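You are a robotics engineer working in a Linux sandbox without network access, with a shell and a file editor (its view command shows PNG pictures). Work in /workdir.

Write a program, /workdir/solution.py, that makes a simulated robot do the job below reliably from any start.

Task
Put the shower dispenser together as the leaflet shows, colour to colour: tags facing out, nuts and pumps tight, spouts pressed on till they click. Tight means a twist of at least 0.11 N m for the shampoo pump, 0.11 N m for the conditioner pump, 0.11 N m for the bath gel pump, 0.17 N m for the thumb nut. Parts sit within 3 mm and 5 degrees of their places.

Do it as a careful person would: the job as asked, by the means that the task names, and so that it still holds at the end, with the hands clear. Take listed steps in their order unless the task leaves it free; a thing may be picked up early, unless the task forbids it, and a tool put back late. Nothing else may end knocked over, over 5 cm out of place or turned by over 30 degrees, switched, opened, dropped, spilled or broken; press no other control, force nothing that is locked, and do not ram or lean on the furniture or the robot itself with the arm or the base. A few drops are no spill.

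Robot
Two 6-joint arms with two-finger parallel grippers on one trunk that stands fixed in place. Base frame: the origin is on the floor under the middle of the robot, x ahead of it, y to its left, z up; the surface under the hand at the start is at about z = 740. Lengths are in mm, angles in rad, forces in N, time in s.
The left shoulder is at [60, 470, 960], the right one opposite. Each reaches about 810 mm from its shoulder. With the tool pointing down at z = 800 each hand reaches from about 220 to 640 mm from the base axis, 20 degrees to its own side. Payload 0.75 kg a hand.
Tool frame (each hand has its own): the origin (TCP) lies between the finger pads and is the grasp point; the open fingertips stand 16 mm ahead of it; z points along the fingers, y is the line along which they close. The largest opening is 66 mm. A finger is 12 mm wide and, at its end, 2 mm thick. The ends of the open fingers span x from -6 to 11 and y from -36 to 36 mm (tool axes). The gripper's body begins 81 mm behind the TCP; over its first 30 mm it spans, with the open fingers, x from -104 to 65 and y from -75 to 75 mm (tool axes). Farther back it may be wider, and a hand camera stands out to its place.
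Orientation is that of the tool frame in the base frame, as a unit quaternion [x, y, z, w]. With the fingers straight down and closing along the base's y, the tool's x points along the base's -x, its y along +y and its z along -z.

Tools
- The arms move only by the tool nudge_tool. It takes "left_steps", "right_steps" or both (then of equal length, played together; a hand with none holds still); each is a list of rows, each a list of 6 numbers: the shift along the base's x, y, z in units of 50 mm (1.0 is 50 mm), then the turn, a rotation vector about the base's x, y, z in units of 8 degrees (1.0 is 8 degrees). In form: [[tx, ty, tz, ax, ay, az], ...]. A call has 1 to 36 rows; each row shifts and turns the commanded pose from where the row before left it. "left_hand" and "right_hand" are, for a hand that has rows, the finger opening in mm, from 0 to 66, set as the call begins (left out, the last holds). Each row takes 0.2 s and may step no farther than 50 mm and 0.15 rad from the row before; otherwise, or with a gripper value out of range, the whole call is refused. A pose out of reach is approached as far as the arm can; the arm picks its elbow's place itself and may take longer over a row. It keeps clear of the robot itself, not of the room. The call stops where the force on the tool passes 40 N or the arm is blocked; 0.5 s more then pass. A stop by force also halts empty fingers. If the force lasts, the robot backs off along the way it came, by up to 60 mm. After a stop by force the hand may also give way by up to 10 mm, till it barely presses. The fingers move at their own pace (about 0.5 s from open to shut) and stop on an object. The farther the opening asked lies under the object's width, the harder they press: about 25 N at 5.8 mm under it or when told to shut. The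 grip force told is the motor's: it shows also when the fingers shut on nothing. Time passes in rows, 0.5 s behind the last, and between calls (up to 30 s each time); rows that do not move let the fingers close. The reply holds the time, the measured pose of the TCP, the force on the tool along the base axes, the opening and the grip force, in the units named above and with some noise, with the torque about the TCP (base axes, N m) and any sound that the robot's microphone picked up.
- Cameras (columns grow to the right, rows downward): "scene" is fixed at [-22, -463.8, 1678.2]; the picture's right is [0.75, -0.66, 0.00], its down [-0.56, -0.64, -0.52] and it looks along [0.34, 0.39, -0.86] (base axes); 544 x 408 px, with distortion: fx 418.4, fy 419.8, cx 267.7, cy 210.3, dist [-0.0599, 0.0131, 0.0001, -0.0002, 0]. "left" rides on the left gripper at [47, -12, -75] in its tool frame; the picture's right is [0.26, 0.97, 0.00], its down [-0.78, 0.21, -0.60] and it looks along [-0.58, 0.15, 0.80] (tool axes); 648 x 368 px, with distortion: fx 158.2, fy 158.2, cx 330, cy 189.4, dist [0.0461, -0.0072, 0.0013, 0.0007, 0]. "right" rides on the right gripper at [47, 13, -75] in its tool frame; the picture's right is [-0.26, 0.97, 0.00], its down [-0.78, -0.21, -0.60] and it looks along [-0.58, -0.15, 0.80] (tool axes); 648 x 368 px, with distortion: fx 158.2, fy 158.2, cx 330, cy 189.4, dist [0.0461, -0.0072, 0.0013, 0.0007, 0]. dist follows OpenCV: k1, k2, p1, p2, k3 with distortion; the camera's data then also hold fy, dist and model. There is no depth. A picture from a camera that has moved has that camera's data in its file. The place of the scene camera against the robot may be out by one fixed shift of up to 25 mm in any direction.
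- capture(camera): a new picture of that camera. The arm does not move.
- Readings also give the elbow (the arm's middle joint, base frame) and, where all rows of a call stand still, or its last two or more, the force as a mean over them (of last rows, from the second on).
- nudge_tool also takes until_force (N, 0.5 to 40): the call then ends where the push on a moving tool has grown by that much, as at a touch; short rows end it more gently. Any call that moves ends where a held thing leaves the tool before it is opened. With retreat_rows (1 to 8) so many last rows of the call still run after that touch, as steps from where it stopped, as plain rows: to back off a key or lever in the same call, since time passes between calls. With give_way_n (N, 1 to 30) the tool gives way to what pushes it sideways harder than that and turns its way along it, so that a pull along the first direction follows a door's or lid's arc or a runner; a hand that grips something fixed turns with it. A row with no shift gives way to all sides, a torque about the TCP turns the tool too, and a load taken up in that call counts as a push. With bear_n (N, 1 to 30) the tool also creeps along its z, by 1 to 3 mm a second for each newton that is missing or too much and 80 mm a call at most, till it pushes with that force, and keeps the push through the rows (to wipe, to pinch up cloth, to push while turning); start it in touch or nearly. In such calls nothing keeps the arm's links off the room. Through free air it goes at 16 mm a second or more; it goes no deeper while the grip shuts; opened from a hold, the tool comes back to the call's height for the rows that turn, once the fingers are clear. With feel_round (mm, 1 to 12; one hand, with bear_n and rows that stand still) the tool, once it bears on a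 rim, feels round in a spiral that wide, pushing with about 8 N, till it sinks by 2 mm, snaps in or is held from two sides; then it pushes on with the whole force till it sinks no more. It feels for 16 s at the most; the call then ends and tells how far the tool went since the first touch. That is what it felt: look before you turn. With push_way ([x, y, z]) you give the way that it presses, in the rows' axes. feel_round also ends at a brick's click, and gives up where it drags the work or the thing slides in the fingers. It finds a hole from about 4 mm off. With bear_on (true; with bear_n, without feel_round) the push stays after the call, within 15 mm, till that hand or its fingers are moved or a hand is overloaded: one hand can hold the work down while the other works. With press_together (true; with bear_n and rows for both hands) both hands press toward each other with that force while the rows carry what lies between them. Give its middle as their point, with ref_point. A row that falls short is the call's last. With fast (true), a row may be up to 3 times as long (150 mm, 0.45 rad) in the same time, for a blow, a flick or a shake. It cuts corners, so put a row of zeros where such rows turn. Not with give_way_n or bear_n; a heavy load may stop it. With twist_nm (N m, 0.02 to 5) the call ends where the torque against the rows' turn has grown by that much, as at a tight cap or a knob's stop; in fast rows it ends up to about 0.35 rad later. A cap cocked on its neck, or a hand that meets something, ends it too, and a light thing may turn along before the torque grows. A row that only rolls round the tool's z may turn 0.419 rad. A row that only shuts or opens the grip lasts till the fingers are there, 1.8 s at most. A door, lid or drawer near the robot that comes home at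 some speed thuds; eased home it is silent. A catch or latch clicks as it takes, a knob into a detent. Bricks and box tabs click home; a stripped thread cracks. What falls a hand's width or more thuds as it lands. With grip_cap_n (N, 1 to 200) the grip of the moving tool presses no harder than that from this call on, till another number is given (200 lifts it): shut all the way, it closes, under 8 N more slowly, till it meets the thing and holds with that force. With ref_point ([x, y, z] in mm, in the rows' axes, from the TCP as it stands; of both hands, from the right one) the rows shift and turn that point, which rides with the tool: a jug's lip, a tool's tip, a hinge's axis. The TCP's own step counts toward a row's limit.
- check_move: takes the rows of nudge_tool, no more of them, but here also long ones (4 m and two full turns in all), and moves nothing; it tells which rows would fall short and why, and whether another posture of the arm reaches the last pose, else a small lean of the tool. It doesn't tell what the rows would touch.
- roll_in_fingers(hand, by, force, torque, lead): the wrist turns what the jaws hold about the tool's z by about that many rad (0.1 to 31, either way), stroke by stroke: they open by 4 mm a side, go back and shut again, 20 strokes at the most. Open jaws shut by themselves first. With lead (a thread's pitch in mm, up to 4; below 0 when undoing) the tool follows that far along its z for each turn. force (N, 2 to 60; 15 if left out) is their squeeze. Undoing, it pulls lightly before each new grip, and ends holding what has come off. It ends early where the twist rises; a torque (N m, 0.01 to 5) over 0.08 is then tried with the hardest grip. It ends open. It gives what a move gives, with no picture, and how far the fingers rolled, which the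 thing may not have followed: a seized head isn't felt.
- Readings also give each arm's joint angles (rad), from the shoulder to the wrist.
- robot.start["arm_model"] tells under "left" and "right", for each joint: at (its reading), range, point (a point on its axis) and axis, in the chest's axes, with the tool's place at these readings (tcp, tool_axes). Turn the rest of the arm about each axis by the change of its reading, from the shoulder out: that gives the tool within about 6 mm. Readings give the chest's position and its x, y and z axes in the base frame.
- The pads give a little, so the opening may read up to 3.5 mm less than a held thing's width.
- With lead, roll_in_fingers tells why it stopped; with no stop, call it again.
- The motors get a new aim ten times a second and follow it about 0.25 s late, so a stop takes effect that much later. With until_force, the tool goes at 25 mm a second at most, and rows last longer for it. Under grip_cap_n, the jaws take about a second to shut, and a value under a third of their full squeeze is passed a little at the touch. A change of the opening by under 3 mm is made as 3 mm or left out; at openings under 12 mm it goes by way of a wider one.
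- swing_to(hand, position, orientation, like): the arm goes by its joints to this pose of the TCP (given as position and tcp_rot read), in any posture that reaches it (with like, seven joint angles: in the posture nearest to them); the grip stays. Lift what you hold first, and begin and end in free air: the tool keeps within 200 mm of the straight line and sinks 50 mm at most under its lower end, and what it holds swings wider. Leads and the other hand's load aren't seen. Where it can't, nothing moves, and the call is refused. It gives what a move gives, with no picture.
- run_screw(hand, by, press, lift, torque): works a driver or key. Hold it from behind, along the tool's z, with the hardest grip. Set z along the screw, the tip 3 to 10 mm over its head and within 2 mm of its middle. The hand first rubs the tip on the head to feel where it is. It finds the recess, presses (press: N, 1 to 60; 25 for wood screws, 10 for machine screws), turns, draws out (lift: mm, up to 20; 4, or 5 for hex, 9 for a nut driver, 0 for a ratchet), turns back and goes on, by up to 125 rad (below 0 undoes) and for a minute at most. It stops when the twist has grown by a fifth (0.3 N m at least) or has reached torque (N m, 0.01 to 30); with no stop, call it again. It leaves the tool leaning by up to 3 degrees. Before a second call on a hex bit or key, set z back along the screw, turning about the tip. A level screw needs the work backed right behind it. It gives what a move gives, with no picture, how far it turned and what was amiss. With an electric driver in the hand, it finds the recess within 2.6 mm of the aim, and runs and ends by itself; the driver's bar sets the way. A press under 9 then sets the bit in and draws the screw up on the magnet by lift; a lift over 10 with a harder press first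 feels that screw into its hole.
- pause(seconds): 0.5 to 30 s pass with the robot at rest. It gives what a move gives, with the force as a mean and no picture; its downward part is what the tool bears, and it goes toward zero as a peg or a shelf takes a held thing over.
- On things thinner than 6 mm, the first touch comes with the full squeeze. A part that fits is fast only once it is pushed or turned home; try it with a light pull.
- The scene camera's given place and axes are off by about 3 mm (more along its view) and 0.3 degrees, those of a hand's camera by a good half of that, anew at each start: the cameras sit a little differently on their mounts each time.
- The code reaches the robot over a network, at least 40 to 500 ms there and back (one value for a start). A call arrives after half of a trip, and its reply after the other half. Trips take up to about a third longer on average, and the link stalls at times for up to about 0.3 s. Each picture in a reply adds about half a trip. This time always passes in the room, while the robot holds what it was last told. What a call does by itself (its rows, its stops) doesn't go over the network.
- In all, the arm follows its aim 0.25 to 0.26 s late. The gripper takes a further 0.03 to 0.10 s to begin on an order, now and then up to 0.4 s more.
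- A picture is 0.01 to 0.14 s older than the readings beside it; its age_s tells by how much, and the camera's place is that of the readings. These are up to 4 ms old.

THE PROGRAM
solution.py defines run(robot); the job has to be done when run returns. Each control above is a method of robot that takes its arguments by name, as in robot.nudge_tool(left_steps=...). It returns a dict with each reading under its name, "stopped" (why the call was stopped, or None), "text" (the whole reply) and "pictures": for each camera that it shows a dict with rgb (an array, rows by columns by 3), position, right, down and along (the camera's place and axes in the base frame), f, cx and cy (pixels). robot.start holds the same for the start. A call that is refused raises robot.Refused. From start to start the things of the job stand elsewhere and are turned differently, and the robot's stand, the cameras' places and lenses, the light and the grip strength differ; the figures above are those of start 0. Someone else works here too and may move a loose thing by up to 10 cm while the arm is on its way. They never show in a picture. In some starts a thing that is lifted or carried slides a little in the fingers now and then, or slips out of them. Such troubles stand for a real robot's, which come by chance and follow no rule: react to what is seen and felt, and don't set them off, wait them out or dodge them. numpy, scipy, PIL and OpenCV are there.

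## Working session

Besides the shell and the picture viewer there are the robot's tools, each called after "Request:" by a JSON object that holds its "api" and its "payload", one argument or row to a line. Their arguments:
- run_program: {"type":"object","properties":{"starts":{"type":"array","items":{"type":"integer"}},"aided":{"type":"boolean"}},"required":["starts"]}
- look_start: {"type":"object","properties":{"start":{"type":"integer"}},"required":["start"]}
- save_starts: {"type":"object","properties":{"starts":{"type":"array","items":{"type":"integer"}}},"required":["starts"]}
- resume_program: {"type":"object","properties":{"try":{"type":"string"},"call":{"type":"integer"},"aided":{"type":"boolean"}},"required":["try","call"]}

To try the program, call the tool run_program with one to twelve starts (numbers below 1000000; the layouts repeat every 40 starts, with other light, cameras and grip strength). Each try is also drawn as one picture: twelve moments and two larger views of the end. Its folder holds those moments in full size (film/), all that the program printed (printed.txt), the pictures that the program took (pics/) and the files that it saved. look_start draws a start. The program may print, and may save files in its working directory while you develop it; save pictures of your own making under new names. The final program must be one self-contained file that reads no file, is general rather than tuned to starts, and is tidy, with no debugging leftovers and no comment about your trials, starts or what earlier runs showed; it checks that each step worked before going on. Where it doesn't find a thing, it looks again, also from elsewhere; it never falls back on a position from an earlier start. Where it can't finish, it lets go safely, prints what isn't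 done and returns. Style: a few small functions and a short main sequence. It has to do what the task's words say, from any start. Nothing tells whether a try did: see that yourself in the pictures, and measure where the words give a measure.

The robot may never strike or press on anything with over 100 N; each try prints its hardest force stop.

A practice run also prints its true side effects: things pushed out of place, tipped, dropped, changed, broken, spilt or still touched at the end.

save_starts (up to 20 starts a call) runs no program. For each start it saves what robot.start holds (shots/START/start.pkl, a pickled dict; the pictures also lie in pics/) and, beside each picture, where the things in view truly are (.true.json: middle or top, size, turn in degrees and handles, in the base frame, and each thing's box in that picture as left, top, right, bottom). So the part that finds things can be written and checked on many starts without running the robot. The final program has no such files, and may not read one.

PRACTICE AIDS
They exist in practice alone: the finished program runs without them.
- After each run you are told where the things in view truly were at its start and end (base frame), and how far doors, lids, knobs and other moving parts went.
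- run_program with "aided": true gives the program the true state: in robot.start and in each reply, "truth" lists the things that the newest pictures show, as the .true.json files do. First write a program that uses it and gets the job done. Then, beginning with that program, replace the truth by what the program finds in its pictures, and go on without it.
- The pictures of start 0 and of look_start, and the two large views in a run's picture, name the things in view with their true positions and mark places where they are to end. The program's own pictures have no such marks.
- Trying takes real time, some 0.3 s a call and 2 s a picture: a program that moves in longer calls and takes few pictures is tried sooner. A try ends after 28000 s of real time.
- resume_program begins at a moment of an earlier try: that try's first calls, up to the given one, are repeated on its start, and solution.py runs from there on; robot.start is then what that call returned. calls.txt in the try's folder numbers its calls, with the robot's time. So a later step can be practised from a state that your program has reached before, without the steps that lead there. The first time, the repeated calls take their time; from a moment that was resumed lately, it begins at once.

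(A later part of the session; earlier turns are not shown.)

```bash
cd /workdir; cat src/c_vision.py
```

```text
from b_models import *  # DEV

# ---------------------------------------------------------------- fitting shapes to pictures


class Picture:
    """One picture, with the camera's pose as it was given and the things known to stand in the way."""

    def __init__(self, data):
        self.rgb = np.ascontiguousarray(data["rgb"], np.uint8)
        self.size = np.array(self.rgb.shape[1::-1])
        self.focal = np.array([data["f"], data.get("fy", data["f"])])
        self.centre = np.array([data["cx"], data["cy"]]) - 0.5
        self.dist = np.array(data.get("dist", np.zeros(5)), float)
        u, _, v = np.linalg.svd(np.array([data["right"], data["down"], data["along"]], float).T)
        self.given = shift(*data["position"])
        self.given[:3, :3] = u @ v
        self.screens = []

    def pixels(self, points):
        """Where points of the camera's frame show."""
        z = np.maximum(points[..., 2], 1e-3)
        x, y = points[..., 0] / z, points[..., 1] / z
        r = np.minimum(x * x + y * y, 6.5)
        k1, k2, p1, p2 = self.dist[:4]
        g = 1 + k1 * r + k2 * r * r
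        xy = np.stack([x * g + 2 * p1 * x * y + p2 * (r + 2 * x * x), y * g + p1 * (r + 2 * y * y) + 2 * p2 * x * y], -1)
        return np.clip(xy * self.focal + self.centre, -9e3, 9e3)

    def rays(self, pixels):
        xy = ((np.asarray(pixels, float) - self.centre) / self.focal).reshape(-1, 1, 2)
        xy = cv2.undistortPointsIter(xy, np.eye(3), self.dist, None, None, (3, 30, 1e-8))[:, 0]
        return unit(np.c_[xy, np.ones(len(xy))])

    def shows(self, points, screens=None, border=3):
        """Which points of the camera's frame are in the picture and not hidden."""
        uv = self.pixels(points)
        ok = (points[:, 2] > 10) & np.all((uv > border) & (uv < self.size - 1 - border), 1)
        reach, rays = norm(points, axis=1), unit(points)
        for model, pose in self.screens if screens is None else screens:
            near = ok & (norm(np.cross(rays, apply(pose, model.centre)), axis=1) < model.radius)
            if near.any():
                ok[near] = model.cast(inv(pose)[:3, 3], rays[near] @ pose[:3, :3])[0] > reach[near] - 1
        return ok


@lru_cache(4)
def smoothed(picture):
    """The picture a little blurred: as it is, and in linear light."""
    levels = np.linspace(0, 1, 256, dtype=np.float32)
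    return [cv2.GaussianBlur(cv2.LUT(picture.rgb, 255 * levels ** power), (0, 0), 0.6) for power in (1, 2.2)]


def sample(image, pixels):
    return cv2.remap(image, pixels.astype(np.float32), None, cv2.INTER_LINEAR, borderMode=cv2.BORDER_REPLICATE)


HUE = {"green": (-0.7, 1.6, -0.9), "pink": (0.7, -1.6, 0.9), "yellow": (0.2, 0.75, -2.7)}


def likeness(colours, material):
    """For rows of colours taken across an edge: a number that falls where the material ends."""
    r, g, b = np.moveaxis(colours, -1, 0)
    light = r + g + b + 15
    level = light.mean(-1, keepdims=True)
    if material == "black":
        return -light / level
    if material == "white":
        return 3 * b / level
    if material == "bright":
        return -np.cumsum(norm(np.diff(colours, axis=-2, prepend=colours[..., :1, :]), axis=-1), -1) / level
    return {"green": 2 * (g - r), "pink": 2 * (r + b - 2 * g), "yellow": r + g - 2 * b}.get(material, 3 * (b - r)) / light


def visible_outline(picture, model, pose, screens=None):
    """Outline of a model at `pose` in the camera's frame: its points, pixels, normals and materials."""
    i, out, material = model.outline(inv(pose)[:3, 3])
    points, out = apply(pose, model.points[i]), out @ pose[:3, :3].T
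    uv = picture.pixels(points)
    along = unit(picture.pixels(points + model.tangent[i] @ pose[:3, :3].T * 0.1) - uv)
    normal = along[:, ::-1] * [1, -1]
    normal *= np.sign(np.sum(normal * (picture.pixels(points + out * 0.1) - uv), 1))[:, None]
    keep = np.unique(np.c_[(uv / 1.5).round(), normal.round()], axis=0, return_index=True)[1]
    aside = out * norm(points, axis=1)[:, None] * 2 / picture.focal[0]
    for s in (-1, 1):
        keep = keep[picture.shows((points + s * aside)[keep], screens)]
    return model.points[i[keep]], uv[keep], normal[keep], material[keep]


def nearest_edges(picture, uv, normal, material, reach):
    """Along each normal: how far off the best edge of that material lies, and how sure it is (0 to 1)."""
    steps = np.arange(-reach - 1.5, reach + 1.6, 0.5)
    line = uv[:, None] + normal[:, None] * steps[:, None]
    beside = (normal[:, ::-1] * [0.8, -0.8])[:, None]
    soft, linear = (sum(sample(image, line + s * beside) for s in (-1, 0, 1)) / 3 for image in smoothed(picture))
    like = np.zeros(soft.shape[:2])
    for m in set(material):
        like[material == m] = likeness(soft[material == m], m)
        if m in HUE:
            linear[material == m] += (linear[material == m] @ HUE[m])[..., None] * HUE[m]
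    slope = norm(linear[:, 1:-3] - linear[:, 3:-1] + linear[:, :-4] - linear[:, 4:], axis=2)
    peak = (slope[:, 1:-1] >= slope[:, :-2]) & (slope[:, 1:-1] > slope[:, 2:])
    steps = steps[3:-3]
    score = np.where(peak, np.minimum(like[:, 1:-5] - like[:, 5:-1], 0.6), 0) * np.exp(-0.5 * (steps / reach) ** 2)
    row, best = np.arange(len(uv)), score.argmax(1)
    a, b, c = (slope[row, best + k] for k in range(3))
    offset = steps[best] + np.clip(0.25 * (a - c) / np.minimum(a - 2 * b + c, -1e-6), -0.25, 0.25)
    return offset, np.clip((score[row, best] - 0.04) / 0.12, 0, 1)


class Fit:
    """The pose that lays a model's outline on the edges of one or more views.

    A view is (picture, pose of the reference frame in the camera's, screens); `spread` is how far
    the guess may be off along and about the axes of the frame `about`, by default its own.
    """

    def __init__(self, views, model, guess, spread, reaches=(6, 4, 3, 2), about=None):
        self.pose, self.share, self.count, self.information = guess, 0.0, 0, np.zeros((6, 6))
        about = guess if about is None else about
        inner, x, prior = inv(about) @ guess, np.zeros(6), np.diag(1 / np.square(spread))
        for reach in reaches:
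            pairs, sure = [], []
            for picture, frame, screens in views:
                points, uv, normal, material = visible_outline(picture, model, frame @ about @ pose_of(x) @ inner, screens)
                if len(uv):
                    offset, weight = nearest_edges(picture, uv, normal, material, reach)
                    pairs.append((picture, frame @ about, apply(inner, points), uv + normal * offset[:, None], normal))
                    sure.extend(weight)
            self.shown = len(sure)
            if len(sure) < 8:
                return
            for softness in (0.5, 0.35, 0.25):
                miss = self.misses(pairs, x + np.eye(7, 6) * 1e-4)
                miss, slopes = miss[6], (miss[:6] - miss[6]) / 1e-4
                weight = np.array(sure) / (1 + (miss / (reach * softness)) ** 2) * 2 / reach ** 2
                information = slopes * weight @ slopes.T
                x -= np.linalg.solve(information + prior, slopes @ (weight * miss) + prior @ x)
        hit = (np.array(sure) > 0) & (abs(self.misses(pairs, [x])[0]) < 1.2)
        self.pose, self.share, self.count, self.information = about @ pose_of(x) @ inner, hit.mean(), hit.sum(), information

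    def worth(self):
        return self.count / (self.shown + 20)

    @staticmethod
    def misses(pairs, sixes):
        steps = np.array([pose_of(x) for x in sixes])
        out = []
        for picture, frame, points, edge, normal in pairs:
            poses = (frame @ steps).transpose(0, 2, 1)
            out.append(np.sum((picture.pixels(points @ poses[:, :3, :3] + poses[:, 3:, :3]) - edge) * normal, -1))
        return np.hstack(out)


def fit_on_table(views, thing, guess, off):
    """Fit a resting thing that may be `off` mm from the guess."""
    spread = [off, off, 1.5, thing.rock, thing.rock, off / thing.model.radius]
    fit = Fit(views, thing.model, guess, spread, (7, 5, 4, 3, 2), shift(*guess[:3, 3]))
    fit.pose = thing.turned_like(fit.pose, guess)
    return fit


# ---------------------------------------------------------------- finding things by their colours

LEVELS = np.array([4, 11, 17, 24, 31, 50, 75, 100, 118, 160, 215])
WOOD = np.array([0.23, -0.35])
WHOLE_TABLE = (160, 920, -635, 650)


def ramp(values, none, full):
    return np.clip((values - none) / (full - none), 0, 1)


def colour_maps(picture):
    """For each material, how much each pixel looks like it (0 to 255), with the wood as white balance."""
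    r, g, b = np.moveaxis(np.log(smoothed(picture)[0] + 8), -1, 0)
    red, blue, light = r - g, b - g, g - 4.8
    wood = np.hypot(red - WOOD[0], blue - WOOD[1]) < 0.12
    if wood.mean() > 0.03:
        red, blue, light = (c - np.float32(np.median(c[wood]) - w) for c, w in zip((red, blue, light), (*WOOD, 0)))
    grey = ramp(np.hypot(red, blue), 0.33, 0.18)
    maps = {"green": ramp(red, -0.1, -0.2) * ramp(blue, -0.15, -0.35), "pink": ramp(red + blue, 0.1, 0.28),
            "yellow": ramp(blue + 1.5 * red - 0.2 * light, -0.09, -0.22) * ramp(red, 0.04, 0.12), "steel": grey,
            "white": grey * ramp(light, -0.5, 0.1), "slate": grey * ramp(light, 0.4, -0.1), "black": grey * ramp(light, -0.4, -0.9)}
    return {material: (image * 255).astype(np.uint8) for material, image in maps.items()}


def blot(picture, mask, points):
    """Clear the mask where the hull of some points of the camera's frame shows."""
    points = points[points[:, 2] > 0.3 * norm(points, axis=1)]
    if len(points):
        hull = cv2.convexHull(picture.pixels(points).round().astype(np.int32))
        cv2.polylines(cv2.fillConvexPoly(mask, hull, 0), [hull], True, 0, 4)


def spread_out(points, count):
    """Some of the points, as far apart as they can be."""
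    chosen, far = [], np.full(len(points), np.inf)
    while len(chosen) < count and far.max() > 3:
        chosen.append(points[far.argmax()])
        far = np.minimum(far, norm(points - chosen[-1], axis=1))
    return chosen


def probes(model, rest):
    """For each material of a resting thing, points in and around it: (level, x and y, weight)."""
    rng, edge, out = np.random.default_rng(0), apply(rest, model.points), {}
    for material in sorted(set(model.material) - {"bright", "unseen", "none"}):
        own = model.material[model.piece] == material
        a = np.sort(rng.choice(np.flatnonzero(own), 6000))
        b = a[np.lexsort((rng.random(len(a)), model.piece[a]))]
        inside = edge[a] + (edge[b] - edge[a]) * rng.uniform(0.05, 0.5, (len(a), 1))
        around = edge[a] + 7 * unit(rng.normal(size=inside.shape) * [1, 1, 0])
        around = around[cKDTree(np.r_[inside, edge[a]][:, :2]).query(around[:, :2])[0] > 5]
        depth = cKDTree(around[:, :2]).query(inside[:, :2])[0]
        for points, weight in ((inside[depth > 6.5], 1), (around, -1)):
            level = LEVELS[abs(points[:, 2:] - LEVELS).argmin(1)]
            chosen = spread_out(np.c_[points[:, :2], level][abs(points[:, 2] - level) < 3.6], 60)
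            out.setdefault(material, []).extend((p[2], p[:2], weight / len(chosen)) for p in chosen)
    return out


class Finder:
    """Lays the colours of some pictures over the table, level by level, and scans them for a shape."""

    def __init__(self, pictures, cameras, area=WHOLE_TABLE):
        self.pictures, self.cameras, self.area = pictures, cameras, area
        self.maps = [colour_maps(p) for p in pictures]
        self.open = [{kind: np.full(p.size[::-1], 255, np.uint8) for kind in (*BAY, "grey", "high", "low")} for p in pictures]
        for picture, masks in zip(pictures, self.open):
            for (model, pose), kind in product(picture.screens, ("high", "low")):
                for k in range(len(model.pieces)):
                    blot(picture, masks[kind], apply(pose, model.points[model.piece == k]))

    def rule_out(self, thing):
        """Let nothing else be found in the pixels that a known thing explains or hides."""
        for k, (material, _) in enumerate(thing.model.pieces):
            points = apply(thing.pose, thing.model.points[thing.model.piece == k])
            for picture, camera, masks in zip(self.pictures, self.cameras, self.open):
                blot(picture, masks.get(material, masks["grey"]), apply(inv(camera), points))
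                blot(picture, masks["low"], apply(inv(camera), points[points[:, 2] > TABLE + 36]))

    def layer(self, material, level, cell, pad):
        """The share of the views that show the material, for each cell at that height."""
        x, y = (np.arange(low + (1.5 - pad) * cell, high + (pad + 4) * cell, 4 * cell) for low, high in (self.area[:2], self.area[2:]))
        grid = np.stack(np.meshgrid(x, y, TABLE + level, indexing="ij"), -1)[:, :, 0]
        total = np.zeros((2, 4 * len(x), 4 * len(y)), np.float32)
        for picture, camera, maps, masks in zip(self.pictures, self.cameras, self.maps, self.open):
            points = apply(inv(camera), grid)
            weight = (points[..., 2] > 0.3 * norm(points, axis=-1)) * (300 / np.clip(norm(points, axis=-1), 200, 600)) ** 3
            uv, weight = (cv2.resize(a.astype(np.float32), None, fx=4, fy=4) for a in (picture.pixels(points), weight))
            weight *= cv2.remap(masks.get(material, masks["grey"]) & masks["low" if level < 36 else "high"], uv, None, cv2.INTER_NEAREST)
            total[0] += weight * cv2.remap(maps[material], uv, None, cv2.INTER_LINEAR)
            total[1] += weight
        return cv2.GaussianBlur(((total[0] / 255 + 3) / (total[1] + 10)) ** 2, (0, 0), 0.5)

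    def scan(self, thing, rest, count=4):
        """The likeliest poses of a thing that rests in a given way, each with its score."""
        cell, spots = (3.0 if thing.model.radius < 80 else 6.0), probes(thing.model, rest)
        pad = int(max(norm(xy) for group in spots.values() for _, xy, _ in group) / cell) + 2
        layers = {(m, level): self.layer(m, level, cell, pad) for m in spots for level in {spot[0] for spot in spots[m]}}
        nx, ny = (int((high - low) / cell) for low, high in (self.area[:2], self.area[2:]))
        span = 2 * np.pi / (len(thing.alike) if abs(rest[2, 2]) > 0.9 else 1)
        best, best_yaw = np.zeros((nx, ny), np.float32), np.zeros((nx, ny))
        for yaw in np.arange(0, span, 2 / pad):
            score, spin = 1, turn(2, yaw)[:2, :2] / cell
            for material, group in spots.items():
                match = np.zeros((nx, ny), np.float32)
                for level, xy, weight in group:
                    i, j = (spin @ xy + pad).round().astype(int)
                    cv2.scaleAdd(layers[material, level][i:i + nx, j:j + ny], weight, match, match)
                score = score * np.maximum(match if material == thing.model.material[0] else 0.4 + match, 0)
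            best_yaw[score > best] = yaw
            best = np.maximum(best, score)
        found = []
        for _ in range(count):
            i, j = np.unravel_index(best.argmax(), best.shape)
            found.append((best[i, j], on_table(self.area[0] + i * cell, self.area[2] + j * cell, best_yaw[i, j]) @ rest))
            cv2.circle(best, (int(j), int(i)), 6, 0, -1)
        return found

    def check(self, thing, pose, others):
        """Fit a thing near a pose in the views that show it best."""
        views = []
        for picture, camera in zip(self.pictures, self.cameras):
            points = apply(inv(camera) @ pose, thing.model.points[::len(thing.model.points) // 30])
            screens = picture.screens + [(other.model, inv(camera) @ other.pose) for other in others]
            shown = picture.shows(points, screens).mean() if picture.shows(points, []).mean() > 0.3 else 0
            views.append((shown ** 2 / norm(points, axis=1).mean(), (picture, inv(camera), screens)))
        views = [view for worth, view in sorted(views, key=lambda v: -v[0])[:3] if worth > 0]
        return fit_on_table(views, thing, pose, 6)

    def find(self, thing, rests, others, least):
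        """The best pose for a thing at which that share of its outline is seen; None if there is none."""
        best = (0.03, None)
        for score, pose in sorted((c for rest in rests for c in self.scan(thing, rest)), key=lambda c: -c[0])[:8]:
            if score > best[0]:
                fit = self.check(thing, pose, others)
                if fit.share > least and score * fit.share ** 2 > best[0]:
                    best = (score * fit.share ** 2, fit.pose)
                    self.last = np.array([score, fit.share])  # DEV
        return best[1]
```

```bash
cd /workdir; cat src/d_arm.py src/e_plan.py
```

```text
from c_vision import *  # DEV

# ---------------------------------------------------------------- calibration and arm control


JITTER = np.array([1.2, 1.8, 2.5, 2.5, 3, 3.5]) / 1000
STIFFNESS = np.array([43, 265, 227, 78, 37, 10.4]) * 1000


class Trouble(Exception):
    """A step that did not work."""


class Stopped(Trouble):
    """A move that the robot ended early."""


class Moved(Trouble):
    """The holder has been moved."""


class OutOfReach(Trouble):
    """A step for which there is no room."""


class Calibration:
    """Kalman filter over what the joint readings hide, with the holder as its landmark.

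    For each arm: six joint offsets, six droops under weight, the camera's shift and turn on its
    mount and the shoulder's on the trunk. Then the holder's x, y and yaw.
    """

    PART = {"left": slice(0, 24), "right": slice(24, 48)}

    def __init__(self):
        arm = np.r_[np.array([1.2, 1.2, 1.2, 2.5, 1.5, 2.5]) * DEG, np.array([0, 0.05, 0.1, 0.3, 0.3, 0]) * DEG,
                    1.7, 1.7, 2.4, [0.2 * DEG] * 3, 3, 3, 2, [0.3 * DEG] * 3]
        self.x = np.zeros(51)
        self.cov = np.diag(np.r_[arm, arm, 0, 0, 0] ** 2)

    def state(self, side, x=None):
        return (self.x if x is None else x)[self.PART[side]].reshape(4, 6)

    def holder(self, x=None):
        return on_table(*(self.x if x is None else x)[48:])

    def loosen_holder(self, by, pose=None):
        """Allow for the holder standing that many mm off."""
        self.cov[48:, 48:] += np.diag([by, by, by / 150]) ** 2
        if pose is not None:
            self.x[48:] = *pose[:2, 3], yaw_of(pose)

    def bend(self, side, q, x=None):
        offsets, droops = self.state(side, x)[:2]
        return offsets + droops * weight_torque(q)

    def trunk(self, side, x=None):
        return shift(*SHOULDER[side]) @ pose_of(self.state(side, x)[3]) @ shift(*-SHOULDER[side])

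    def tool(self, side, q, x=None):
        return self.trunk(side, x) @ forward(side, q + self.bend(side, q, x))

    def mount(self, arm, x=None):
        return arm.mount @ pose_of(self.state(arm.side, x)[2])

    def camera(self, picture, x=None):
        return self.tool(picture.arm.side, picture.q, x) @ self.mount(picture.arm, x)

    def loosen_joints(self, side):
        """Allow for what the model misses from one posture to the next."""
        offsets = np.arange(6) + self.PART[side].start
        self.cov[offsets, offsets] += (0.05 * DEG) ** 2

    def learn(self, expected, fit):
        """Take in a fit in the camera's frame; expected(x) is the pose that a state foretells for it."""
        def miss(x):
            return six_of(inv(fit.pose) @ expected(x))
        noise = inv(fit.information + np.eye(6) * 1e-6) * 3 + np.diag(np.r_[[0.3] * 3, [0.1 * DEG] * 3] ** 2)
        x = self.x
        for _ in range(2):
            now = miss(x)
            slopes = np.array([(miss(x + e * 1e-5) - now) / 1e-5 for e in np.eye(len(x))]).T
            gain = self.cov @ slopes.T @ inv(slopes @ self.cov @ slopes.T + noise)
            x = self.x - gain @ (now + slopes @ (self.x - x))
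        note('learn', fit.share, fit.count, 'before', miss(self.x) / UNITS, 'holder', x[48:] / [1, 1, DEG])  # DEV
        self.x, self.cov = x, self.cov - gain @ slopes @ self.cov


class Arm:
    """Moves one arm through joint angles, allowing for the slack that friction leaves in each joint."""

    def __init__(self, robot, side, calibration):
        self.robot, self.side, self.calibration = robot, side, calibration
        self.sounds, self.held, self.in_hand, self.parked = "", None, None, False
        self.take(robot.start)
        self.slack, self.slack_cov = np.ones((6, 2)), np.array([np.diag([0, 0.2]) ** 2] * 6)
        self.start_anew()
        self.mount = inv(forward(side, self.q)) @ Picture(robot.start["pictures"][side]).given
        self.pictures = 0

    def start_anew(self):
        """The robot has made the measured pose its commanded one."""
        self.aim, self.heading, self.slack[:, 0] = self.q + self.sag(self.q), np.zeros(6), 0
        self.slack_cov[:, 0, 0] += 0.003 ** 2
        self.bare_slack = self.slack.copy()

    def take(self, reply):
        side = self.side
        q = np.delete(reply[side + "_joint angles"], 2) * ([1] * 6 if side == "right" else [-1, 1, 1, -1, 1, -1])
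        read = shift(*reply[side + "_position"])
        read[:3, :3] = Rotation.from_quat(reply[side + "_tcp_rot"]).as_matrix()
        fine = inverse(side, moved(read, gap(read, forward(side, q)) * [0, 0, 0, 0.5, 0.5, 0.5]))
        self.q = q if fine is None or abs(fine - q).max() > 0.05 else fine
        self.opening, self.grip = reply[side + "_gripper_width"], reply[side + "_grasp_force"]
        self.reply, self.sounds = reply, self.sounds + str(reply.get("heard") or "")

    def tool(self, q=None):
        return self.calibration.tool(self.side, self.q if q is None else q)

    def joints(self, tool, margin=0.03):
        """The joint readings at which the tool truly has this pose; None where it cannot."""
        q = inverse(self.side, inv(self.calibration.trunk(self.side)) @ tool)
        if q is not None:
            q = q - self.calibration.bend(self.side, q - self.calibration.state(self.side)[0])
            if np.all((q > JOINT_LOW + margin) & (q < JOINT_HIGH - margin)):
                return q
        return None

    def path(self, tools):
        path = [self.joints(tool, -0.03) for tool in tools]
        if any(q is None for q in path):
            raise Trouble(f"the {self.side} arm cannot reach there")
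        return path

    def play(self, q):
        return ([2.2, 10.5, 7.5, 2, 3.5, 3] + [0, 1.25, 0, 3, 3, 0] * abs(weight_torque(q))) / 1000

    def sag(self, q):
        return [0, -3.3, -1.2, -5, -5, 0] * weight_torque(q) / 1000

    def aim_for(self, q):
        return q + self.sag(q) + self.slack[:, 0] + self.slack[:, 1] * self.heading * self.play(q)

    def send(self, aims, opening=None, **options):
        rows = []
        for a, b in zip([self.aim, *aims], aims):
            step = gap(forward(self.side, a), forward(self.side, b))
            only_rolls = abs(b - a)[:5].max() < 1e-6
            n = int(max(norm(step[:3]) / 49, norm(step[3:]) / (0.41 if only_rolls else 0.147))) + 1
            rows += [(step / n / [50, 50, 50, 8 * DEG, 8 * DEG, 8 * DEG]).tolist()] * n
        if opening is not None:
            options[self.side + "_hand"] = float(opening)
        for i in range(0, len(rows), 36):
            self.take(self.robot.nudge_tool(**{self.side + "_steps": rows[i:i + 36]}, **options))
            if self.reply["stopped"]:
                note('STOPPED', self.reply["stopped"])  # DEV
                self.start_anew()
                raise Stopped(f"the {self.side} arm was stopped: {self.reply['stopped']}")
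        self.aim = np.array(aims[-1])

    def follow(self, path, push=None, **options):
        """Go through joint readings, one a row: in touch with a push (N), or in free air, which tells more about the slack."""
        start, aims = self.q, []
        for a, b, force in zip([start, *path], path, np.broadcast_to(0 if push is None else push, (len(path), 3))):
            self.heading = np.where(abs(b - a) > 2e-4, np.sign(b - a), self.heading)
            aims.append(self.aim_for(b) + force @ jacobian(self.side, b)[:3] / STIFFNESS)
        self.send(aims + aims[-1:], **options)
        if push is None:
            travel = min(abs(self.q - start).max(), 0.5)
            for j, (lag, play) in enumerate(zip(self.aim - self.q - self.sag(self.q), self.play(self.q))):
                cov = self.slack_cov[j] + np.diag([play * 0.15, 0.03]) ** 2 * (travel + 0.05)
                h = np.array([1, self.heading[j] * play])
                gain = cov @ h / (h @ cov @ h + JITTER[j] ** 2)
                self.slack[j] += gain * (lag - h @ self.slack[j])
                self.slack_cov[j] = cov - np.outer(gain, h @ cov)

    def sweep(self, a, b, step=42.0, straight=False):
        """Joint readings from a to b, evenly spaced in the joints or along the tool's straight way."""
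        if straight:
            path = [self.joints(tool, -0.03) for tool in line(self.tool(a), self.tool(b), step)]
            return None if any(q is None for q in path) or abs(np.diff([a, *path], axis=0)).max() > 0.3 else path
        tools = [forward(self.side, a + (b - a) * t) for t in np.linspace(0, 1, 7)]
        fastest = max(max(norm(g[:3]), norm(g[3:]) * 330) for g in map(gap, tools, tools[1:])) * 6
        return list(np.linspace(a, b, int(fastest / step) + 2)[1:])

    def go(self, goal, step=25.0, push=None):
        """Go straight to a pose; with a push (N), bear down with that much at the end."""
        path = self.path(line(self.tool(), goal, step))
        self.follow(path, None if push is None else np.linspace(0, -push * UP, len(path) + 1)[1:])

    def settle(self, goal, within=0.8, tries=4):
        """Correct till the tool is that near to a pose."""
        for k in range(tries):
            miss = gap(self.tool(), goal)
            if norm(miss * [1, 1, 0.4, 30, 30, 30]) < within:
                break
            self.go(goal)
        note('settle', k, gap(self.tool(), goal) / [1, 1, 1, DEG, DEG, DEG])  # DEV

    def swing(self, axis, grip, first, last, step, **options):
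        """Carry a grip round the z of `axis` from one angle to another."""
        path, aims = self.path([axis @ turn(2, a) @ grip for a in np.linspace(first, last, int(abs(last - first) / step) + 2)]), []
        for a, b in zip(path, path[1:]):
            self.heading = np.clip((b - a) / step / 0.02, -1, 1)
            aims.append(self.aim_for(b))
        self.send(aims, **options)

    def angle_round(self, axis, grip, first, last):
        """At which angle of a swing the tool stands."""
        angles = np.linspace(first, last, 25)
        paths = [(self.joints(axis @ turn(2, a) @ grip, -0.1), a) for a in angles]
        near = min((norm(q - self.q), a) for q, a in paths if q is not None)[1]
        return near + yaw_of(inv(axis @ turn(2, near)) @ self.tool() @ inv(grip))

    def stir(self, tool, radius, push):
        """Slide once round a pose with a downward push, and rock a little about the upright."""
        angles = np.linspace(0, 2.4 * np.pi, 11)
        cos, sin = radius * np.cos(angles), radius * np.sin(angles)
        path = self.path([moved(tool, [x, y, 0, 0, 0, x * y / radius / 100]) for x, y in zip(cos, sin)] + [tool])
        self.follow(path, np.c_[np.r_[-sin, 0], np.r_[cos, 0], np.zeros(12)] * 0.1 - push * UP)

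    def hold(self, thing, in_hand=None):
        """Note what the fingers hold now; its weight changes the slack."""
        self.held, self.in_hand, self.held_width = thing, in_hand, self.opening
        if thing is None:
            self.slack = self.bare_slack
        else:
            self.bare_slack = self.slack.copy()
            self.slack_cov[1:5, 0, 0] += 0.004 ** 2 * isinstance(thing, (Refill, Plate))

    def jaws(self, opening):
        """Open or shut the fingers, with the arm pushing no way, and wait till they are there."""
        self.heading = np.zeros(6)
        self.send([self.aim_for(self.q)] * 2, opening)
        for _ in range(3):
            if self.grip < 12 if opening == 0 else abs(self.opening - opening) > 3:
                self.send([self.aim])

    def look(self):
        picture = Picture(self.robot.capture(camera=self.side)["pictures"][self.side])
        self.pictures += 1
        mount = inv(forward(self.side, self.q)) @ picture.given
        self.mount = moved(self.mount, gap(self.mount, mount) / self.pictures)
        self.q = inverse(self.side, picture.given @ inv(self.mount))
        picture.arm, picture.q = self, self.q
        picture.screens = [(fingers(round(self.opening)), inv(self.calibration.mount(self)))]
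        return picture
from d_arm import *  # DEV

# ---------------------------------------------------------------- keeping clear

GRIPPER_BLOCKS = ((-19, 19, -75.5, 75.5, -99, -78), (-36, 19, -21, 21, -135, -88), (-112, -60, -25, 25, -136, -94),
                  (-60, -36, -12, 12, -135, -114), (19, 66, -28, 28, -94, -69), (-32, 32, -32, 32, -200, -135))
ROBOT_BASE = (-300, 168, -650, 650, 0, 833, 0)
BASE_MARGIN = 11.0
PARKED_HAND = {"left": (120, 390, 390, 600, 1070, 1400, 0), "right": (120, 390, -600, -390, 1070, 1400, 0)}


def skin(corners, step=9.0):
    """Points all over the hull of some corners."""
    points = []
    for a, b, c in corners[ConvexHull(corners).simplices]:
        n = int(max(norm(a - b), norm(b - c), norm(c - a)) / step) + 1
        points += [a + (b - a) * i / n + (c - a) * j / n for i in range(n + 1) for j in range(n + 1 - i)]
    points = np.r_[corners, points]
    return points[np.unique((points / step * 1.3).round(), axis=0, return_index=True)[1]]


@lru_cache(None)
def gripper_skin(opening):
    wedge = np.r_[box(-4, 9, 0, 2.5, 16, 16), box(26, 26, 6, 29, -43, -56), box(-29, -29, 6, 29, -50, -58), box(-19, 19, 7, 28, -76, -76)]
    pair = [skin((wedge + [0, opening / 2, 0]) * [1, s, 1], 6.0) for s in (-1, 1)]
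    return np.vstack(pair + [skin(box(*block), 12.0) for block in GRIPPER_BLOCKS])


def in_reach(arm, tool):
    return norm(tool[:3, 3] - tool[:3, 2] * HAND - SHOULDER[arm.side]) < UPPER + FOREARM


def leaning(tool):
    return 1.2 * np.arccos(min(1, -tool[2, 2]))


class Room:
    """What a hand has to keep off: the robot itself, and some things, each at a pose."""

    def __init__(self, poses):
        placed = [(np.eye(4), s) for s in (*PARKED_HAND.values(), ROBOT_BASE)]
        placed += [(pose, s) for thing, pose in poses.items() for s in thing.solids]
        solids = np.array([s for _, s in placed], float)
        self.half, self.grown = (solids[:, 1:6:2] - solids[:, 0:6:2]) / 2, solids[:, 6]
        self.into = np.array([inv(pose @ shift(*c)) for (pose, _), c in zip(placed, solids[:, 0:6:2] + self.half)])
        self.strains = {}

    def distances(self, points, which):
        into = self.into[which]
        out = np.maximum(abs(into[:, :3, :3] @ points.T + into[:, :3, 3:]) - self.half[which][:, :, None], 0) ** 2
        return np.sqrt(np.maximum(np.sqrt(out[:, 0] + out[:, 1]) - self.grown[which][:, None], 0) ** 2 + out[:, 2])

    def distance(self, points, side="left", cap=40.0):
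        """How far each point is from the nearest solid, as far as one arm is concerned."""
        near = self.distances(points[::max(1, len(points) // 50)], slice(None)).min(1) < cap + 30
        near[list(PARKED_HAND).index(side)] = False
        return self.distances(points, near).min(0, initial=cap)

    def clearance(self, arm, q, opening, load=None):
        """How far the hand, the forearm and a load (points in the tool's frame) stay from everything.

        The fingertips count as farther off than they are, since they are meant to come close.
        """
        f = arm.calibration.trunk(arm.side) @ frames(arm.side, q + arm.calibration.bend(arm.side, q))
        hand = gripper_skin(2 * round(opening / 2))
        points = apply(f[6], hand)
        if points[:, 0].min() < ROBOT_BASE[1] + 50:
            over = np.maximum(apply(forward(arm.side, q), hand)[:, ::2] - ROBOT_BASE[1::4], 0)
            if norm(over, axis=1).min() < BASE_MARGIN:
                return 0.0
        free = np.minimum(self.distance(points, arm.side, 30), points[:, 2] - TABLE)
        least = (free * np.interp(hand[:, 2], [-20, 5], [1, 5])).min()
        least = min(least, self.distance(np.linspace(f[2, :3, 3], f[3, :3, 3], 10), arm.side, 68).min() - 38)
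        if load is not None:
            points = apply(f[6], load)
            least = min(least, self.distance(points, arm.side).min(), points[:, 2].min() - TABLE)
        return least

    def strain(self, arm, tool, opening, way):
        """What speaks against coming to a tool pose from `way` off; infinite where it cannot be done."""
        if not in_reach(arm, tool):
            return np.inf
        key = (arm.side, opening, (np.r_[tool.ravel(), way].round(2) + 0.0).tobytes())
        if key not in self.strains:
            self.strains[key], path, free = np.inf, [], np.inf
            for offset in (0 * way, way / 2, way, -8 * UP):
                path.append(arm.joints(shift(*offset) @ tool, 0.1))
                if path[-1] is None or abs(path[-1] - path[0]).max() > 1.0:
                    return np.inf
            for q in path[:3]:
                free = min(free, self.clearance(arm, q, opening))
                if free < 2.5:
                    return np.inf
            _, _, elbow, _, wrist, _ = np.min(path, 0)
            self.strains[key] = (12 / free + 6 * max(0, 0.65 - elbow) + 6 * max(0, 0.6 - wrist)
                                 + 0.15 * abs(path[0][[3, 5]]).sum() + leaning(tool))
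        return self.strains[key]


def load_points(thing, pose):
    return apply(pose, thing.model.points[::max(1, len(thing.model.points) // 250)])


def home(arm):
    out = np.sign(SHOULDER[arm.side][1])
    return inverse(arm.side, shift(270, 500 * out, 1090) @ tool_down(0.15 * out))


def ways_out(arm, q):
    """Stops that lead from a pose up into free air, if need be sideways first, each way with its length."""
    yield 0, [q]
    for aside, angle, height in [(0, 0, height) for height in (45, 100, 170, 250)] + list(product((70, 130), range(0, 360, 45), [200])):
        tool = shift(*apply(turn(2, angle * DEG), (aside, 0, 0))) @ forward(arm.side, q)
        wrist = tool[:3, 3] - tool[:3, 2] * HAND - SHOULDER[arm.side] + height * UP
        inward = min(0, np.sqrt(max(598 ** 2 - wrist[2] ** 2, 150 ** 2)) - norm(wrist[:2])) * unit(wrist[:2])
        stops = [inverse(arm.side, pose) for pose in [tool] * (aside > 0) + [shift(*inward, height) @ tool]]
        if all(stop is not None and abs(stop - q).max() < 1.8 for stop in stops):
            yield height + 2 * aside, [q] + [np.clip(stop, JOINT_LOW + 0.03, JOINT_HIGH - 0.03) for stop in stops]


def route(room, arm, start, goal, opening, thing=None, in_hand=None):
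    """Joint readings, one a row, that lead clear of everything from start to goal; None if none do."""
    load = None if thing is None else load_points(thing, in_hand)
    ends = [(forward(arm.side, q)[:3, 3], room.clearance(arm, q, opening, load)) for q in (start, goal)]
    upright = isinstance(thing, Refill) and max(tilt_of(forward(arm.side, q) @ in_hand) for q in (start, goal)) + 0.25

    @lru_cache(None)
    def leg(a, b, straight):
        rows, since = [], 0.0
        for q in arm.sweep(np.array(a), np.array(b), 10.5, straight) or [None]:
            if q is None or upright and tilt_of(forward(arm.side, q) @ in_hand) > upright:
                return None if straight else leg(a, b, True)
            at, free = forward(arm.side, q)[:3, 3], room.clearance(arm, q, opening, load)
            if free < min(18, *(0.7 * own + 0.06 * norm(at - end) - 1 for end, own in ends)):
                return None
            since += 10.5
            if since >= min(42, 1.6 * free):
                rows, since = rows + [q], 0.0
        return rows + [np.array(b)] * (since > 0)

    def through(stops):
        legs = [(tuple(a), tuple(b), False) for a, b in zip(stops, stops[1:])]
        return sum((leg(*key) for key in legs), []) if all(leg(*key) is not None for key in legs) else None

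    outs = islice((way for way in ways_out(arm, start) if through(way[1]) is not None), 5)
    ins = islice((way for way in ways_out(arm, goal) if through(way[1][::-1]) is not None), 5)
    ways = [(up + down + 700 * len(middle), out + middle + into[::-1]) for (up, out), (down, into), middle in product(outs, ins, ([], [home(arm)]))]
    return next(filter(None, (through(stops) for _, stops in sorted(ways, key=itemgetter(0)))), None)


# ---------------------------------------------------------------- choosing hand and grip

Hold = namedtuple("Hold", "cost arm grip width pose way then", defaults=[None] * 3)
SET_DOWN = 4.0
WIDE, NARROW = 16, 10


def way_up(thing, pose, grip, ledges=()):
    """The rise from a grip that takes the fingers clear of the thing, and the thing clear of its ledges."""
    return UP * max(thing.top(pose) - pose[2] @ grip[:, 3] + 45, max(ledges, default=0) + 20)


def ranked(room, holds, spare):
    """Those of some holds that an open hand can come to, each with its strain added, the cheapest first."""
    queue = [(hold.cost + leaning(hold.pose @ hold.grip) + 0.4, False, k) for k, hold in enumerate(holds)]
    heapify(queue)
    while queue:
        cost, final, k = heappop(queue)
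        hold = holds[k]
        if final:
            yield hold._replace(cost=cost)
        else:
            strain = room.strain(hold.arm, hold.pose @ hold.grip, min(66, hold.width + spare), hold.way)
            if strain < np.inf:
                heappush(queue, (hold.cost + strain, True, k))


def all_holds(arms, thing):
    return [Hold(cost, arm, grip, width) for (cost, grip, width), arm in product(thing.grips, arms)]


def takes(room, holds, thing, pose):
    """Those of the holds by which a thing can be taken from a pose, from above or along the fingers.

    A grip is made a little shallower where the fingertips would meet what the thing lies on.
    """
    pose = shift(z=max(0, TABLE - min(pose[2, 3], apply(pose, thing.model.corners)[:, 2].min()))) @ pose
    options = []
    for hold, askew in product(holds, (0, *thing.askew)):
        tool = pose @ hold.grip @ PADS @ turn(0, askew * DEG) @ inv(PADS)
        if tool[2, 2] < -0.5 and in_reach(hold.arm, tool):
            half = min(66, hold.width + WIDE) / 2 + 2.5
            tips = apply(tool, box(-4, 9, -half, half, 16, 16)[::2]) + np.arange(7)[:, None, None] * UP
            free = np.minimum(room.distance(tips.reshape(-1, 3), cap=2).reshape(7, 4), tips[:, :, 2] - TABLE).min(1)
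            for rise in np.flatnonzero(free > 0.9)[:1]:
                grip = inv(pose) @ shift(z=rise) @ pose @ hold.grip
                first = Hold(hold.cost + rise ** 2 / 16 + abs(askew) / 4, hold.arm, grip, hold.width, shift(z=rise) @ tool @ inv(grip), way_up(thing, pose, grip))
                options += [first] + [first._replace(cost=first.cost + 2, way=10 * UP - 55 * tool[:3, 2])] * int(tool[2, 2] > -0.95)
    return ranked(room, options, WIDE)


def puts(room, holds, thing, goal, ledges=()):
    """Those of the holds by which a thing can be put down at a goal, or in a pose that looks the same."""
    goals, ways = [goal @ spin for spin in thing.alike], [way_up(thing, goal, hold.grip, ledges) for hold in holds]
    return ranked(room, [Hold(*hold[:4], pose, way, hold) for hold, way in zip(holds, ways) for pose in goals
                         if pose[2] @ hold.grip[:, 2] < 0.1], NARROW)


def free_spots(room, thing):
    """Poses just above the bare table with room around them, those that both hands reach easily first."""
    rest = min(thing.rests, key=lambda rest: rest[2, 3])
    rest = shift(*-apply(rest, thing.model.centre)[:2]) @ rest
    yaws = np.arange(0, 2 * np.pi / (len(thing.alike) if rest[2, 2] > 0.9 else 1), np.pi / 4)
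    spots = []
    for x, y, yaw in product(range(250, 581, 35), range(-455, 456, 35), yaws):
        pose = on_table(x, y, yaw, SET_DOWN) @ rest
        points = load_points(thing, pose)[::10]
        free = room.distance(np.r_[points, points + 70 * UP], cap=60).min()
        if free > 18:
            spots.append((np.hypot(x - 60, abs(y) + 470) - 3 * free, pose))
    return [pose for _, pose in sorted(spots, key=itemgetter(0))]


def set_downs(room, holds, thing, onward=None):
    """Ways to set a thing down on the table; with `onward`, so that one of those holds can take it again."""
    found = []
    for k, spot in enumerate(free_spots(room, thing) if holds else []):
        for more in [0] if onward is None else [hold.cost for hold in islice(takes(room, onward, thing, shift(z=-SET_DOWN) @ spot), 1)]:
            found += [put._replace(cost=put.cost + more + 3) for put in islice(puts(room, holds, thing, spot), 1)]
        if k > 60 and len(found) > 15:
            break
    return sorted(found, key=itemgetter(0))[:6]


def transfers(room, arms, holds, thing, goal):
    """Ways to bring a held thing to a goal, or else to a spot where it can be gripped anew, the best first."""
    found = list(islice(puts(room, holds, thing, goal, thing.ledges), 6))
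    if not found or found[0].cost > 11:
        usual = [hold for hold in all_holds(arms, thing) if hold.cost <= 2 and (thing.rests[0] @ hold.grip)[2, 2] < -0.6]
        onward = [put for hold in usual for put in islice(puts(room, [hold], thing, goal, thing.ledges), 1)]
        found += set_downs(room, holds[:12] * bool(onward), thing, onward)
    return sorted(found, key=itemgetter(0))


def best_stroke(room, arms, thing, place):
    """How to turn a part on its thread with the least ado: (worth, arm, grip, first angle, last angle)."""
    height, width = thing.hold
    angles, best = np.arange(-24, 25) * 15 * DEG, (0,)
    for lean, arm in product(range(0, 61, 6), arms):
        grip = shift(z=height + 3 * ramp(lean, 0, 30)) @ tool_down(0, lean * DEG) @ shift(z=-PADS[2, 3])
        low, last = None, None
        for angle in angles if best[0] < (6 if lean < 12 else 3.2) / (1 + lean / 40) else ():
            tool = place @ turn(2, angle) @ grip
            q = arm.joints(tool) if room.strain(arm, tool, width + NARROW, 30 * UP) < 8 else None
            low = angle if q is None or last is None or abs(q - last).max() > 0.6 else max(low, angle - 5.5)
            last = q
            best = max(best, ((angle - low) / (1 + lean / 40), arm, grip, angle, low), key=itemgetter(0))
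    return best


# ---------------------------------------------------------------- making room


def hardship(arms, steps, poses, holder, part):
    """How awkward it will be to take a part and fit it, with the holder and the other things at these poses."""
    before = sum(steps[:[part in step for step in steps].index(True)], [])
    room = Room({**{thing: pose for thing, pose in poses.items() if thing.place is None or thing is holder},
                 **{thing: poses[holder] @ thing.place for thing in before}})
    holds, goal = all_holds(arms, part), poses[holder] @ part.place
    costs = [next(takes(room, holds, part, poses[part]), [30])[0]] if part in poses else []
    if part.thread:
        costs.append(3 + 1.5 / (best_stroke(room, arms, part, goal)[0] + 0.05))
    else:
        costs.append(next(puts(room, holds, part, goal, part.ledges), [30])[0])
    return sum(max(0, cost - 3.5) for cost in costs)


def dragged(pose, point, pull):
    """Where the holder ends when it is dragged by one of its points."""
    for _ in range(8):
        x, y, _ = pose[:3, :3] @ point
        spin = (x * pull[1] - y * pull[0]) / 8 / (x * x + y * y + 140 ** 2)
        pose = moved(pose, [pull[0] / 8 + spin * y, pull[1] / 8 - spin * x, 0, 0, 0, spin])
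    return pose


def best_pull(arms, steps, poses, holder):
    """A hold on the holder and a pull that make the job much easier; None if there is no need or no way."""
    now = {part: hardship(arms, steps, poses, holder, part) for part in sum(steps, [])}
    least, best = sum(now.values()) - 4, None
    note('hardship', {p.name: round(c) for p, c in now.items() if c > 0.5})  # DEV
    others, pose = Room({thing: pose for thing, pose in poses.items() if thing is not holder}), poses[holder]
    outline = skin(box(-145, 145, -55, 55, 2, 8))
    room, free = Room(poses), min(12, others.distance(apply(pose, outline)).min())
    holds = {round(hold.grip[0, 3] / 100): hold for hold in list(takes(room, all_holds(arms, holder), holder, pose))[::-1]}
    for length, angle, hold in product((45, 25, 75), range(0, 360, 30), holds.values()):
        pull = apply(turn(2, angle * DEG), (length, 0, 0))
        way = [dragged(pose, hold.grip[:3, 3], pull * share) for share in (0.5, 1)]
        total, then = length / 50, {**poses, holder: way[1]}
        if total < least and all(others.distance(apply(at, outline)).min() >= free for at in way):
            total += (hold.cost + Room(then).strain(hold.arm, way[1] @ hold.grip, hold.width + NARROW, hold.way)) / 4
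            for part in sorted(now, key=now.get, reverse=True):
                total += hardship(arms, steps, then, holder, part) if total < least else 0
            if total < least:
                least, best = total, (hold, way[1])
    return best
```

```bash
cd /workdir; cat src/f_bench.py
```

```text
from e_plan import *  # DEV

# ---------------------------------------------------------------- what is where

PRODUCT = {"green": "shampoo", "pink": "conditioner", "yellow": "bath gel"}
MIDDLE_OF_TABLE = (180, 750, -400, 400)
HOLDER_VIEWS = ((50, 15, 0, 0), (30, 10, 55, 0), (90, 30, 45, 45), (70, 30, 0, 0), (30, 10, -55, 0), (90, 30, -45, -45))
TABLE_VIEWS = ((270, 130), (420, 130), (560, 150), (570, 450), (420, 450), (260, 450))


class Bench:
    """The two arms and all that is known of the things on the table."""

    def __init__(self, robot):
        def three(kind, y, z):
            return [kind(f"{PRODUCT[colour]} {kind.__name__.lower()}", shift(x, y, z), colour) for colour, x in BAY.items()]
        self.robot, self.calibration = robot, Calibration()
        self.arms = [Arm(robot, side, self.calibration) for side in SHOULDER]
        self.holder, self.plate, self.plate_rest = Holder("holder", np.eye(4)), Plate("lock plate", shift(0, ROW, 121.5)), PlateRest("plate rest")
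        tags, refills, pumps, spouts = three(Tag, CLIP, 8), three(Refill, ROW, 8), three(Pump, ROW, 132), three(Spout, ROW, 158)
        nuts = [Nut("thumb nut", shift(x, ROW, 127.5)) for x in (-POST, POST)]
        self.steps = [tags, refills, [self.plate], nuts, pumps, spouts]
        self.things = [self.holder, Leaflet("leaflet"), Roll("roll"), PumpStand("pump stand"), self.plate, self.plate_rest,
                       TagStand("tag stand"), *refills, *pumps, *spouts, *tags, *nuts]

    def known(self, *but):
        """The things whose poses are known; those that sit on the holder go with it."""
        for thing in self.things:
            if thing.seat is not None:
                thing.pose = self.calibration.holder() @ thing.seat
        return [thing for thing in self.things if thing.pose is not None and thing not in but]

    def built(self):
        return self.holder, *(thing for thing in self.things if thing.done)

    def room(self, *but):
        return Room({thing: thing.pose for thing in self.known(*but)})

    def view(self, picture, *but):
        """A picture as a view of the base frame, with all that may hide a thing in it."""
        frame = inv(self.calibration.camera(picture))
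        return picture, frame, picture.screens + [(thing.model, frame @ thing.pose) for thing in self.known(*but)]


def travel(bench, arm, q, opening=None):
    """Take an arm, with what it holds, to some joint readings; the other arm makes way first."""
    for other in bench.arms:
        if other is not arm:
            park(bench, other)
    path = None if q is None else route(bench.room(), arm, arm.q, q, opening or arm.opening, arm.held, arm.in_hand)
    if path is None:
        raise Trouble(f"the {arm.side} arm finds no clear way")
    arm.parked = False
    arm.follow(path, opening=opening if arm.held is None else None)


def park(bench, arm):
    if not arm.parked:
        path = route(bench.room(), arm, arm.q, home(arm), arm.opening, arm.held, arm.in_hand)
        if path is None:
            raise Trouble(f"the {arm.side} arm finds no clear way back")
        arm.follow(path)
        arm.parked = True


def bearing(arm, point):
    return np.arctan2(*(point[:2] - SHOULDER[arm.side][:2])[::-1])


def look_from(bench, places, opening=14):
    """A picture from the first of some (arm, tool pose) that can be got to: a list of one, or of none."""
    room = bench.room()
    for arm, tool in places:
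        if room.strain(arm, tool, opening, -10 * UP) < 4.5 and route(room, arm, arm.q, arm.joints(tool), opening, arm.held, arm.in_hand):
            travel(bench, arm, arm.joints(tool), opening)
            return [arm.look()]
    return []


def stances(arm, spot, yaw, lean=0, aside=0.0):
    """Poses of a hand at a spot, leaning out more and more."""
    return [(arm, shift(*spot) @ tool_down(yaw, lean * DEG, bearing(arm, spot) + aside)) for lean in range(lean, 66, 8)]


def look_at(bench, point, normal):
    """A close picture of a point, from one of the two sides that a normal tells."""
    def cost(place):
        arm, tool = place
        sight = point - apply(tool, arm.mount[:3, 3])
        return norm(sight) / 40 + leaning(tool) + arm.parked + norm(point - SHOULDER[arm.side]) / 100 - 12 * min(abs(unit(sight) @ normal), 0.55) - sight[0] / 100
    places = [(arm, shift(*point) @ tool_down(yaw * DEG, lean * DEG, bearing(arm, point)) @ shift(0.66 * far, 0, -far))
              for arm, far, yaw, lean in product(bench.arms, (65, 110, 170), range(0, 360, 20), (0, 15, 30, 45, 60))]
    return look_from(bench, sorted(places, key=cost), 66)


@lru_cache(1)
def joined(things):
    """One model of the holder and the parts on it."""
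    return Model([(material, apply(thing.place, corners)) for thing in things for material, corners in thing.model.pieces], 2.5)


def fit_holder(bench, view, guesses, reaches=(10, 8, 6, 4, 3, 2)):
    """The holder's pose in the camera's frame, from the best of some guesses in the base frame."""
    picture, frame, screens = view
    fits = [Fit([(picture, np.eye(4), screens)], joined(bench.built()), frame @ guess, [10] * 3 + [0.06] * 3, reaches) for guess in guesses]
    return max(fits, key=Fit.worth)


def sight_holder(bench, picture, camera):
    """Find the holder anywhere in one picture."""
    found = Finder([picture], [camera], MIDDLE_OF_TABLE).scan(bench.holder, np.eye(4), 2)
    guesses = [pose @ spin @ shift(y=y) for (_, pose), spin, y in product(found, spins(2), (-12, 0, 12))]
    fit = fit_holder(bench, (picture, inv(camera), None), guesses)
    note('sight holder', fit.share, fit.count, six_of(camera @ fit.pose) / UNITS)  # DEV
    if fit.share < 0.5 or fit.count < 80:
        return False
    bench.calibration.loosen_holder(30, camera @ fit.pose)
    bench.holder.seat = np.eye(4)
    return True


def watch_holder(bench, picture, off=0.0):
    """Refine the calibration by a picture of the holder, which may show up to twice `off` mm from where it should.

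    Tells whether the holder was there; None if too little of it is in view.
    """
    calibration = bench.calibration
    guesses = [calibration.holder() @ shift(x, y) for x, y in {(0, 0), (off, 0), (-off, 0), (0, off), (0, -off)}]
    fit = fit_holder(bench, bench.view(picture, *bench.built()), guesses, (10, 8) * (off > 0) + (6, 4, 3, 2))
    if fit.worth() < (0.48 if off else 0.4):
        note('holder unseen', fit.share, fit.count, fit.shown)  # DEV
        return False if fit.shown > 100 and fit.share < 0.33 else None
    calibration.loosen_joints(picture.arm.side)
    calibration.learn(lambda x: inv(calibration.camera(picture, x)) @ calibration.holder(x), fit)
    return True


def find_holder_again(bench):
    """Look where the holder has got to."""
    for normal in (UP, *np.eye(3)):
        for picture in look_at(bench, apply(bench.calibration.holder(), (0, -40, 130)), normal):
            bench.calibration.loosen_holder(20)
            if watch_holder(bench, picture, 13) or sight_holder(bench, picture, bench.calibration.camera(picture)) and watch_holder(bench, picture):
                return
    raise Trouble("the holder is not to be seen")


def check_holder(bench, picture):
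    bench.calibration.loosen_holder(0.5)
    if watch_holder(bench, picture) is False:
        raise Moved("the holder is not where it was")


def watch_fingers(bench, picture):
    """Refine the camera's place on the hand by how it shows the fingers."""
    def expected(x=None):
        return inv(bench.calibration.mount(picture.arm, x))
    model = picture.screens[0][0]
    bench.calibration.learn(expected, Fit([(picture, np.eye(4), [])], model, expected(), [1.5] * 3 + [0.003] * 3, (10, 6, 4, 3, 2)))
    picture.screens = [(model, expected())]


def calibrate(bench, arm, first):
    """Look at the holder from several sides, to learn where the hand truly is."""
    good = 0
    for back, lean, yaw, aside in HOLDER_VIEWS * 2:
        centre = bench.calibration.holder()[:3, 3]
        way = bearing(arm, centre)
        spot = centre + apply(turn(2, way + aside * DEG), (-back, 0, 200))
        for picture in look_from(bench, stances(arm, spot, way + yaw * DEG, lean, aside * DEG), 66 if good % 3 else 30):
            watch_fingers(bench, picture)
            if good or not first or sight_holder(bench, picture, bench.calibration.camera(picture)):
                good += watch_holder(bench, picture, 13 * (good < 3))
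            first = True
        if good == len(HOLDER_VIEWS):
            return
    if good < 3:
        raise Trouble(f"the {arm.side} camera does not show the holder")


def table_views(bench, arm):
    out = np.sign(SHOULDER[arm.side][1])
    for x, y in TABLE_VIEWS:
        yield from look_from(bench, stances(arm, np.array([x, y * out, 980]), -15 * DEG * out))


def find_holder(bench):
    picture = Picture(bench.robot.capture(camera="scene")["pictures"]["scene"])
    if not sight_holder(bench, picture, picture.given):
        if not any(sight_holder(bench, view, view.given) for arm in bench.arms for view in table_views(bench, arm)):
            raise Trouble("the holder is not to be seen")


def find_things(bench, pictures, things, area=WHOLE_TABLE):
    """Look for some things in pictures: first the plain cases, lying the usual way, then the others."""
    finder = Finder(pictures, [bench.calibration.camera(picture) for picture in pictures], area)
    for thing in bench.known():
        finder.rule_out(thing)
    for (least, ways), thing in product(((0.62, 1), (0.44, None)), things):
        if thing.pose is None:
            thing.pose = finder.find(thing, thing.rests[:ways], bench.known(), least)
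            if thing.pose is not None:
                note('found', thing.name, finder.last, six_of(thing.pose) / UNITS)  # DEV
                finder.rule_out(thing)


def take_stock(bench):
    """Look over the whole table for everything that is not on the holder."""
    pictures = [picture for arm in bench.arms[::-1] for picture in table_views(bench, arm)]
    loose = [thing for thing in bench.things if thing.seat is None and thing is not bench.plate_rest]
    for thing in loose:
        thing.pose = thing.pose if isinstance(thing, Fixture) else None
    find_things(bench, pictures, loose)


def get_bearings(bench):
    for arm in bench.arms:
        park(bench, arm)
    find_holder(bench)
    for arm in bench.arms:
        calibrate(bench, arm, arm is bench.arms[0])
    take_stock(bench)
    if bench.plate.pose is not None:
        bench.plate_rest.pose = bench.plate.pose @ inv(Plate.rests[0])
```

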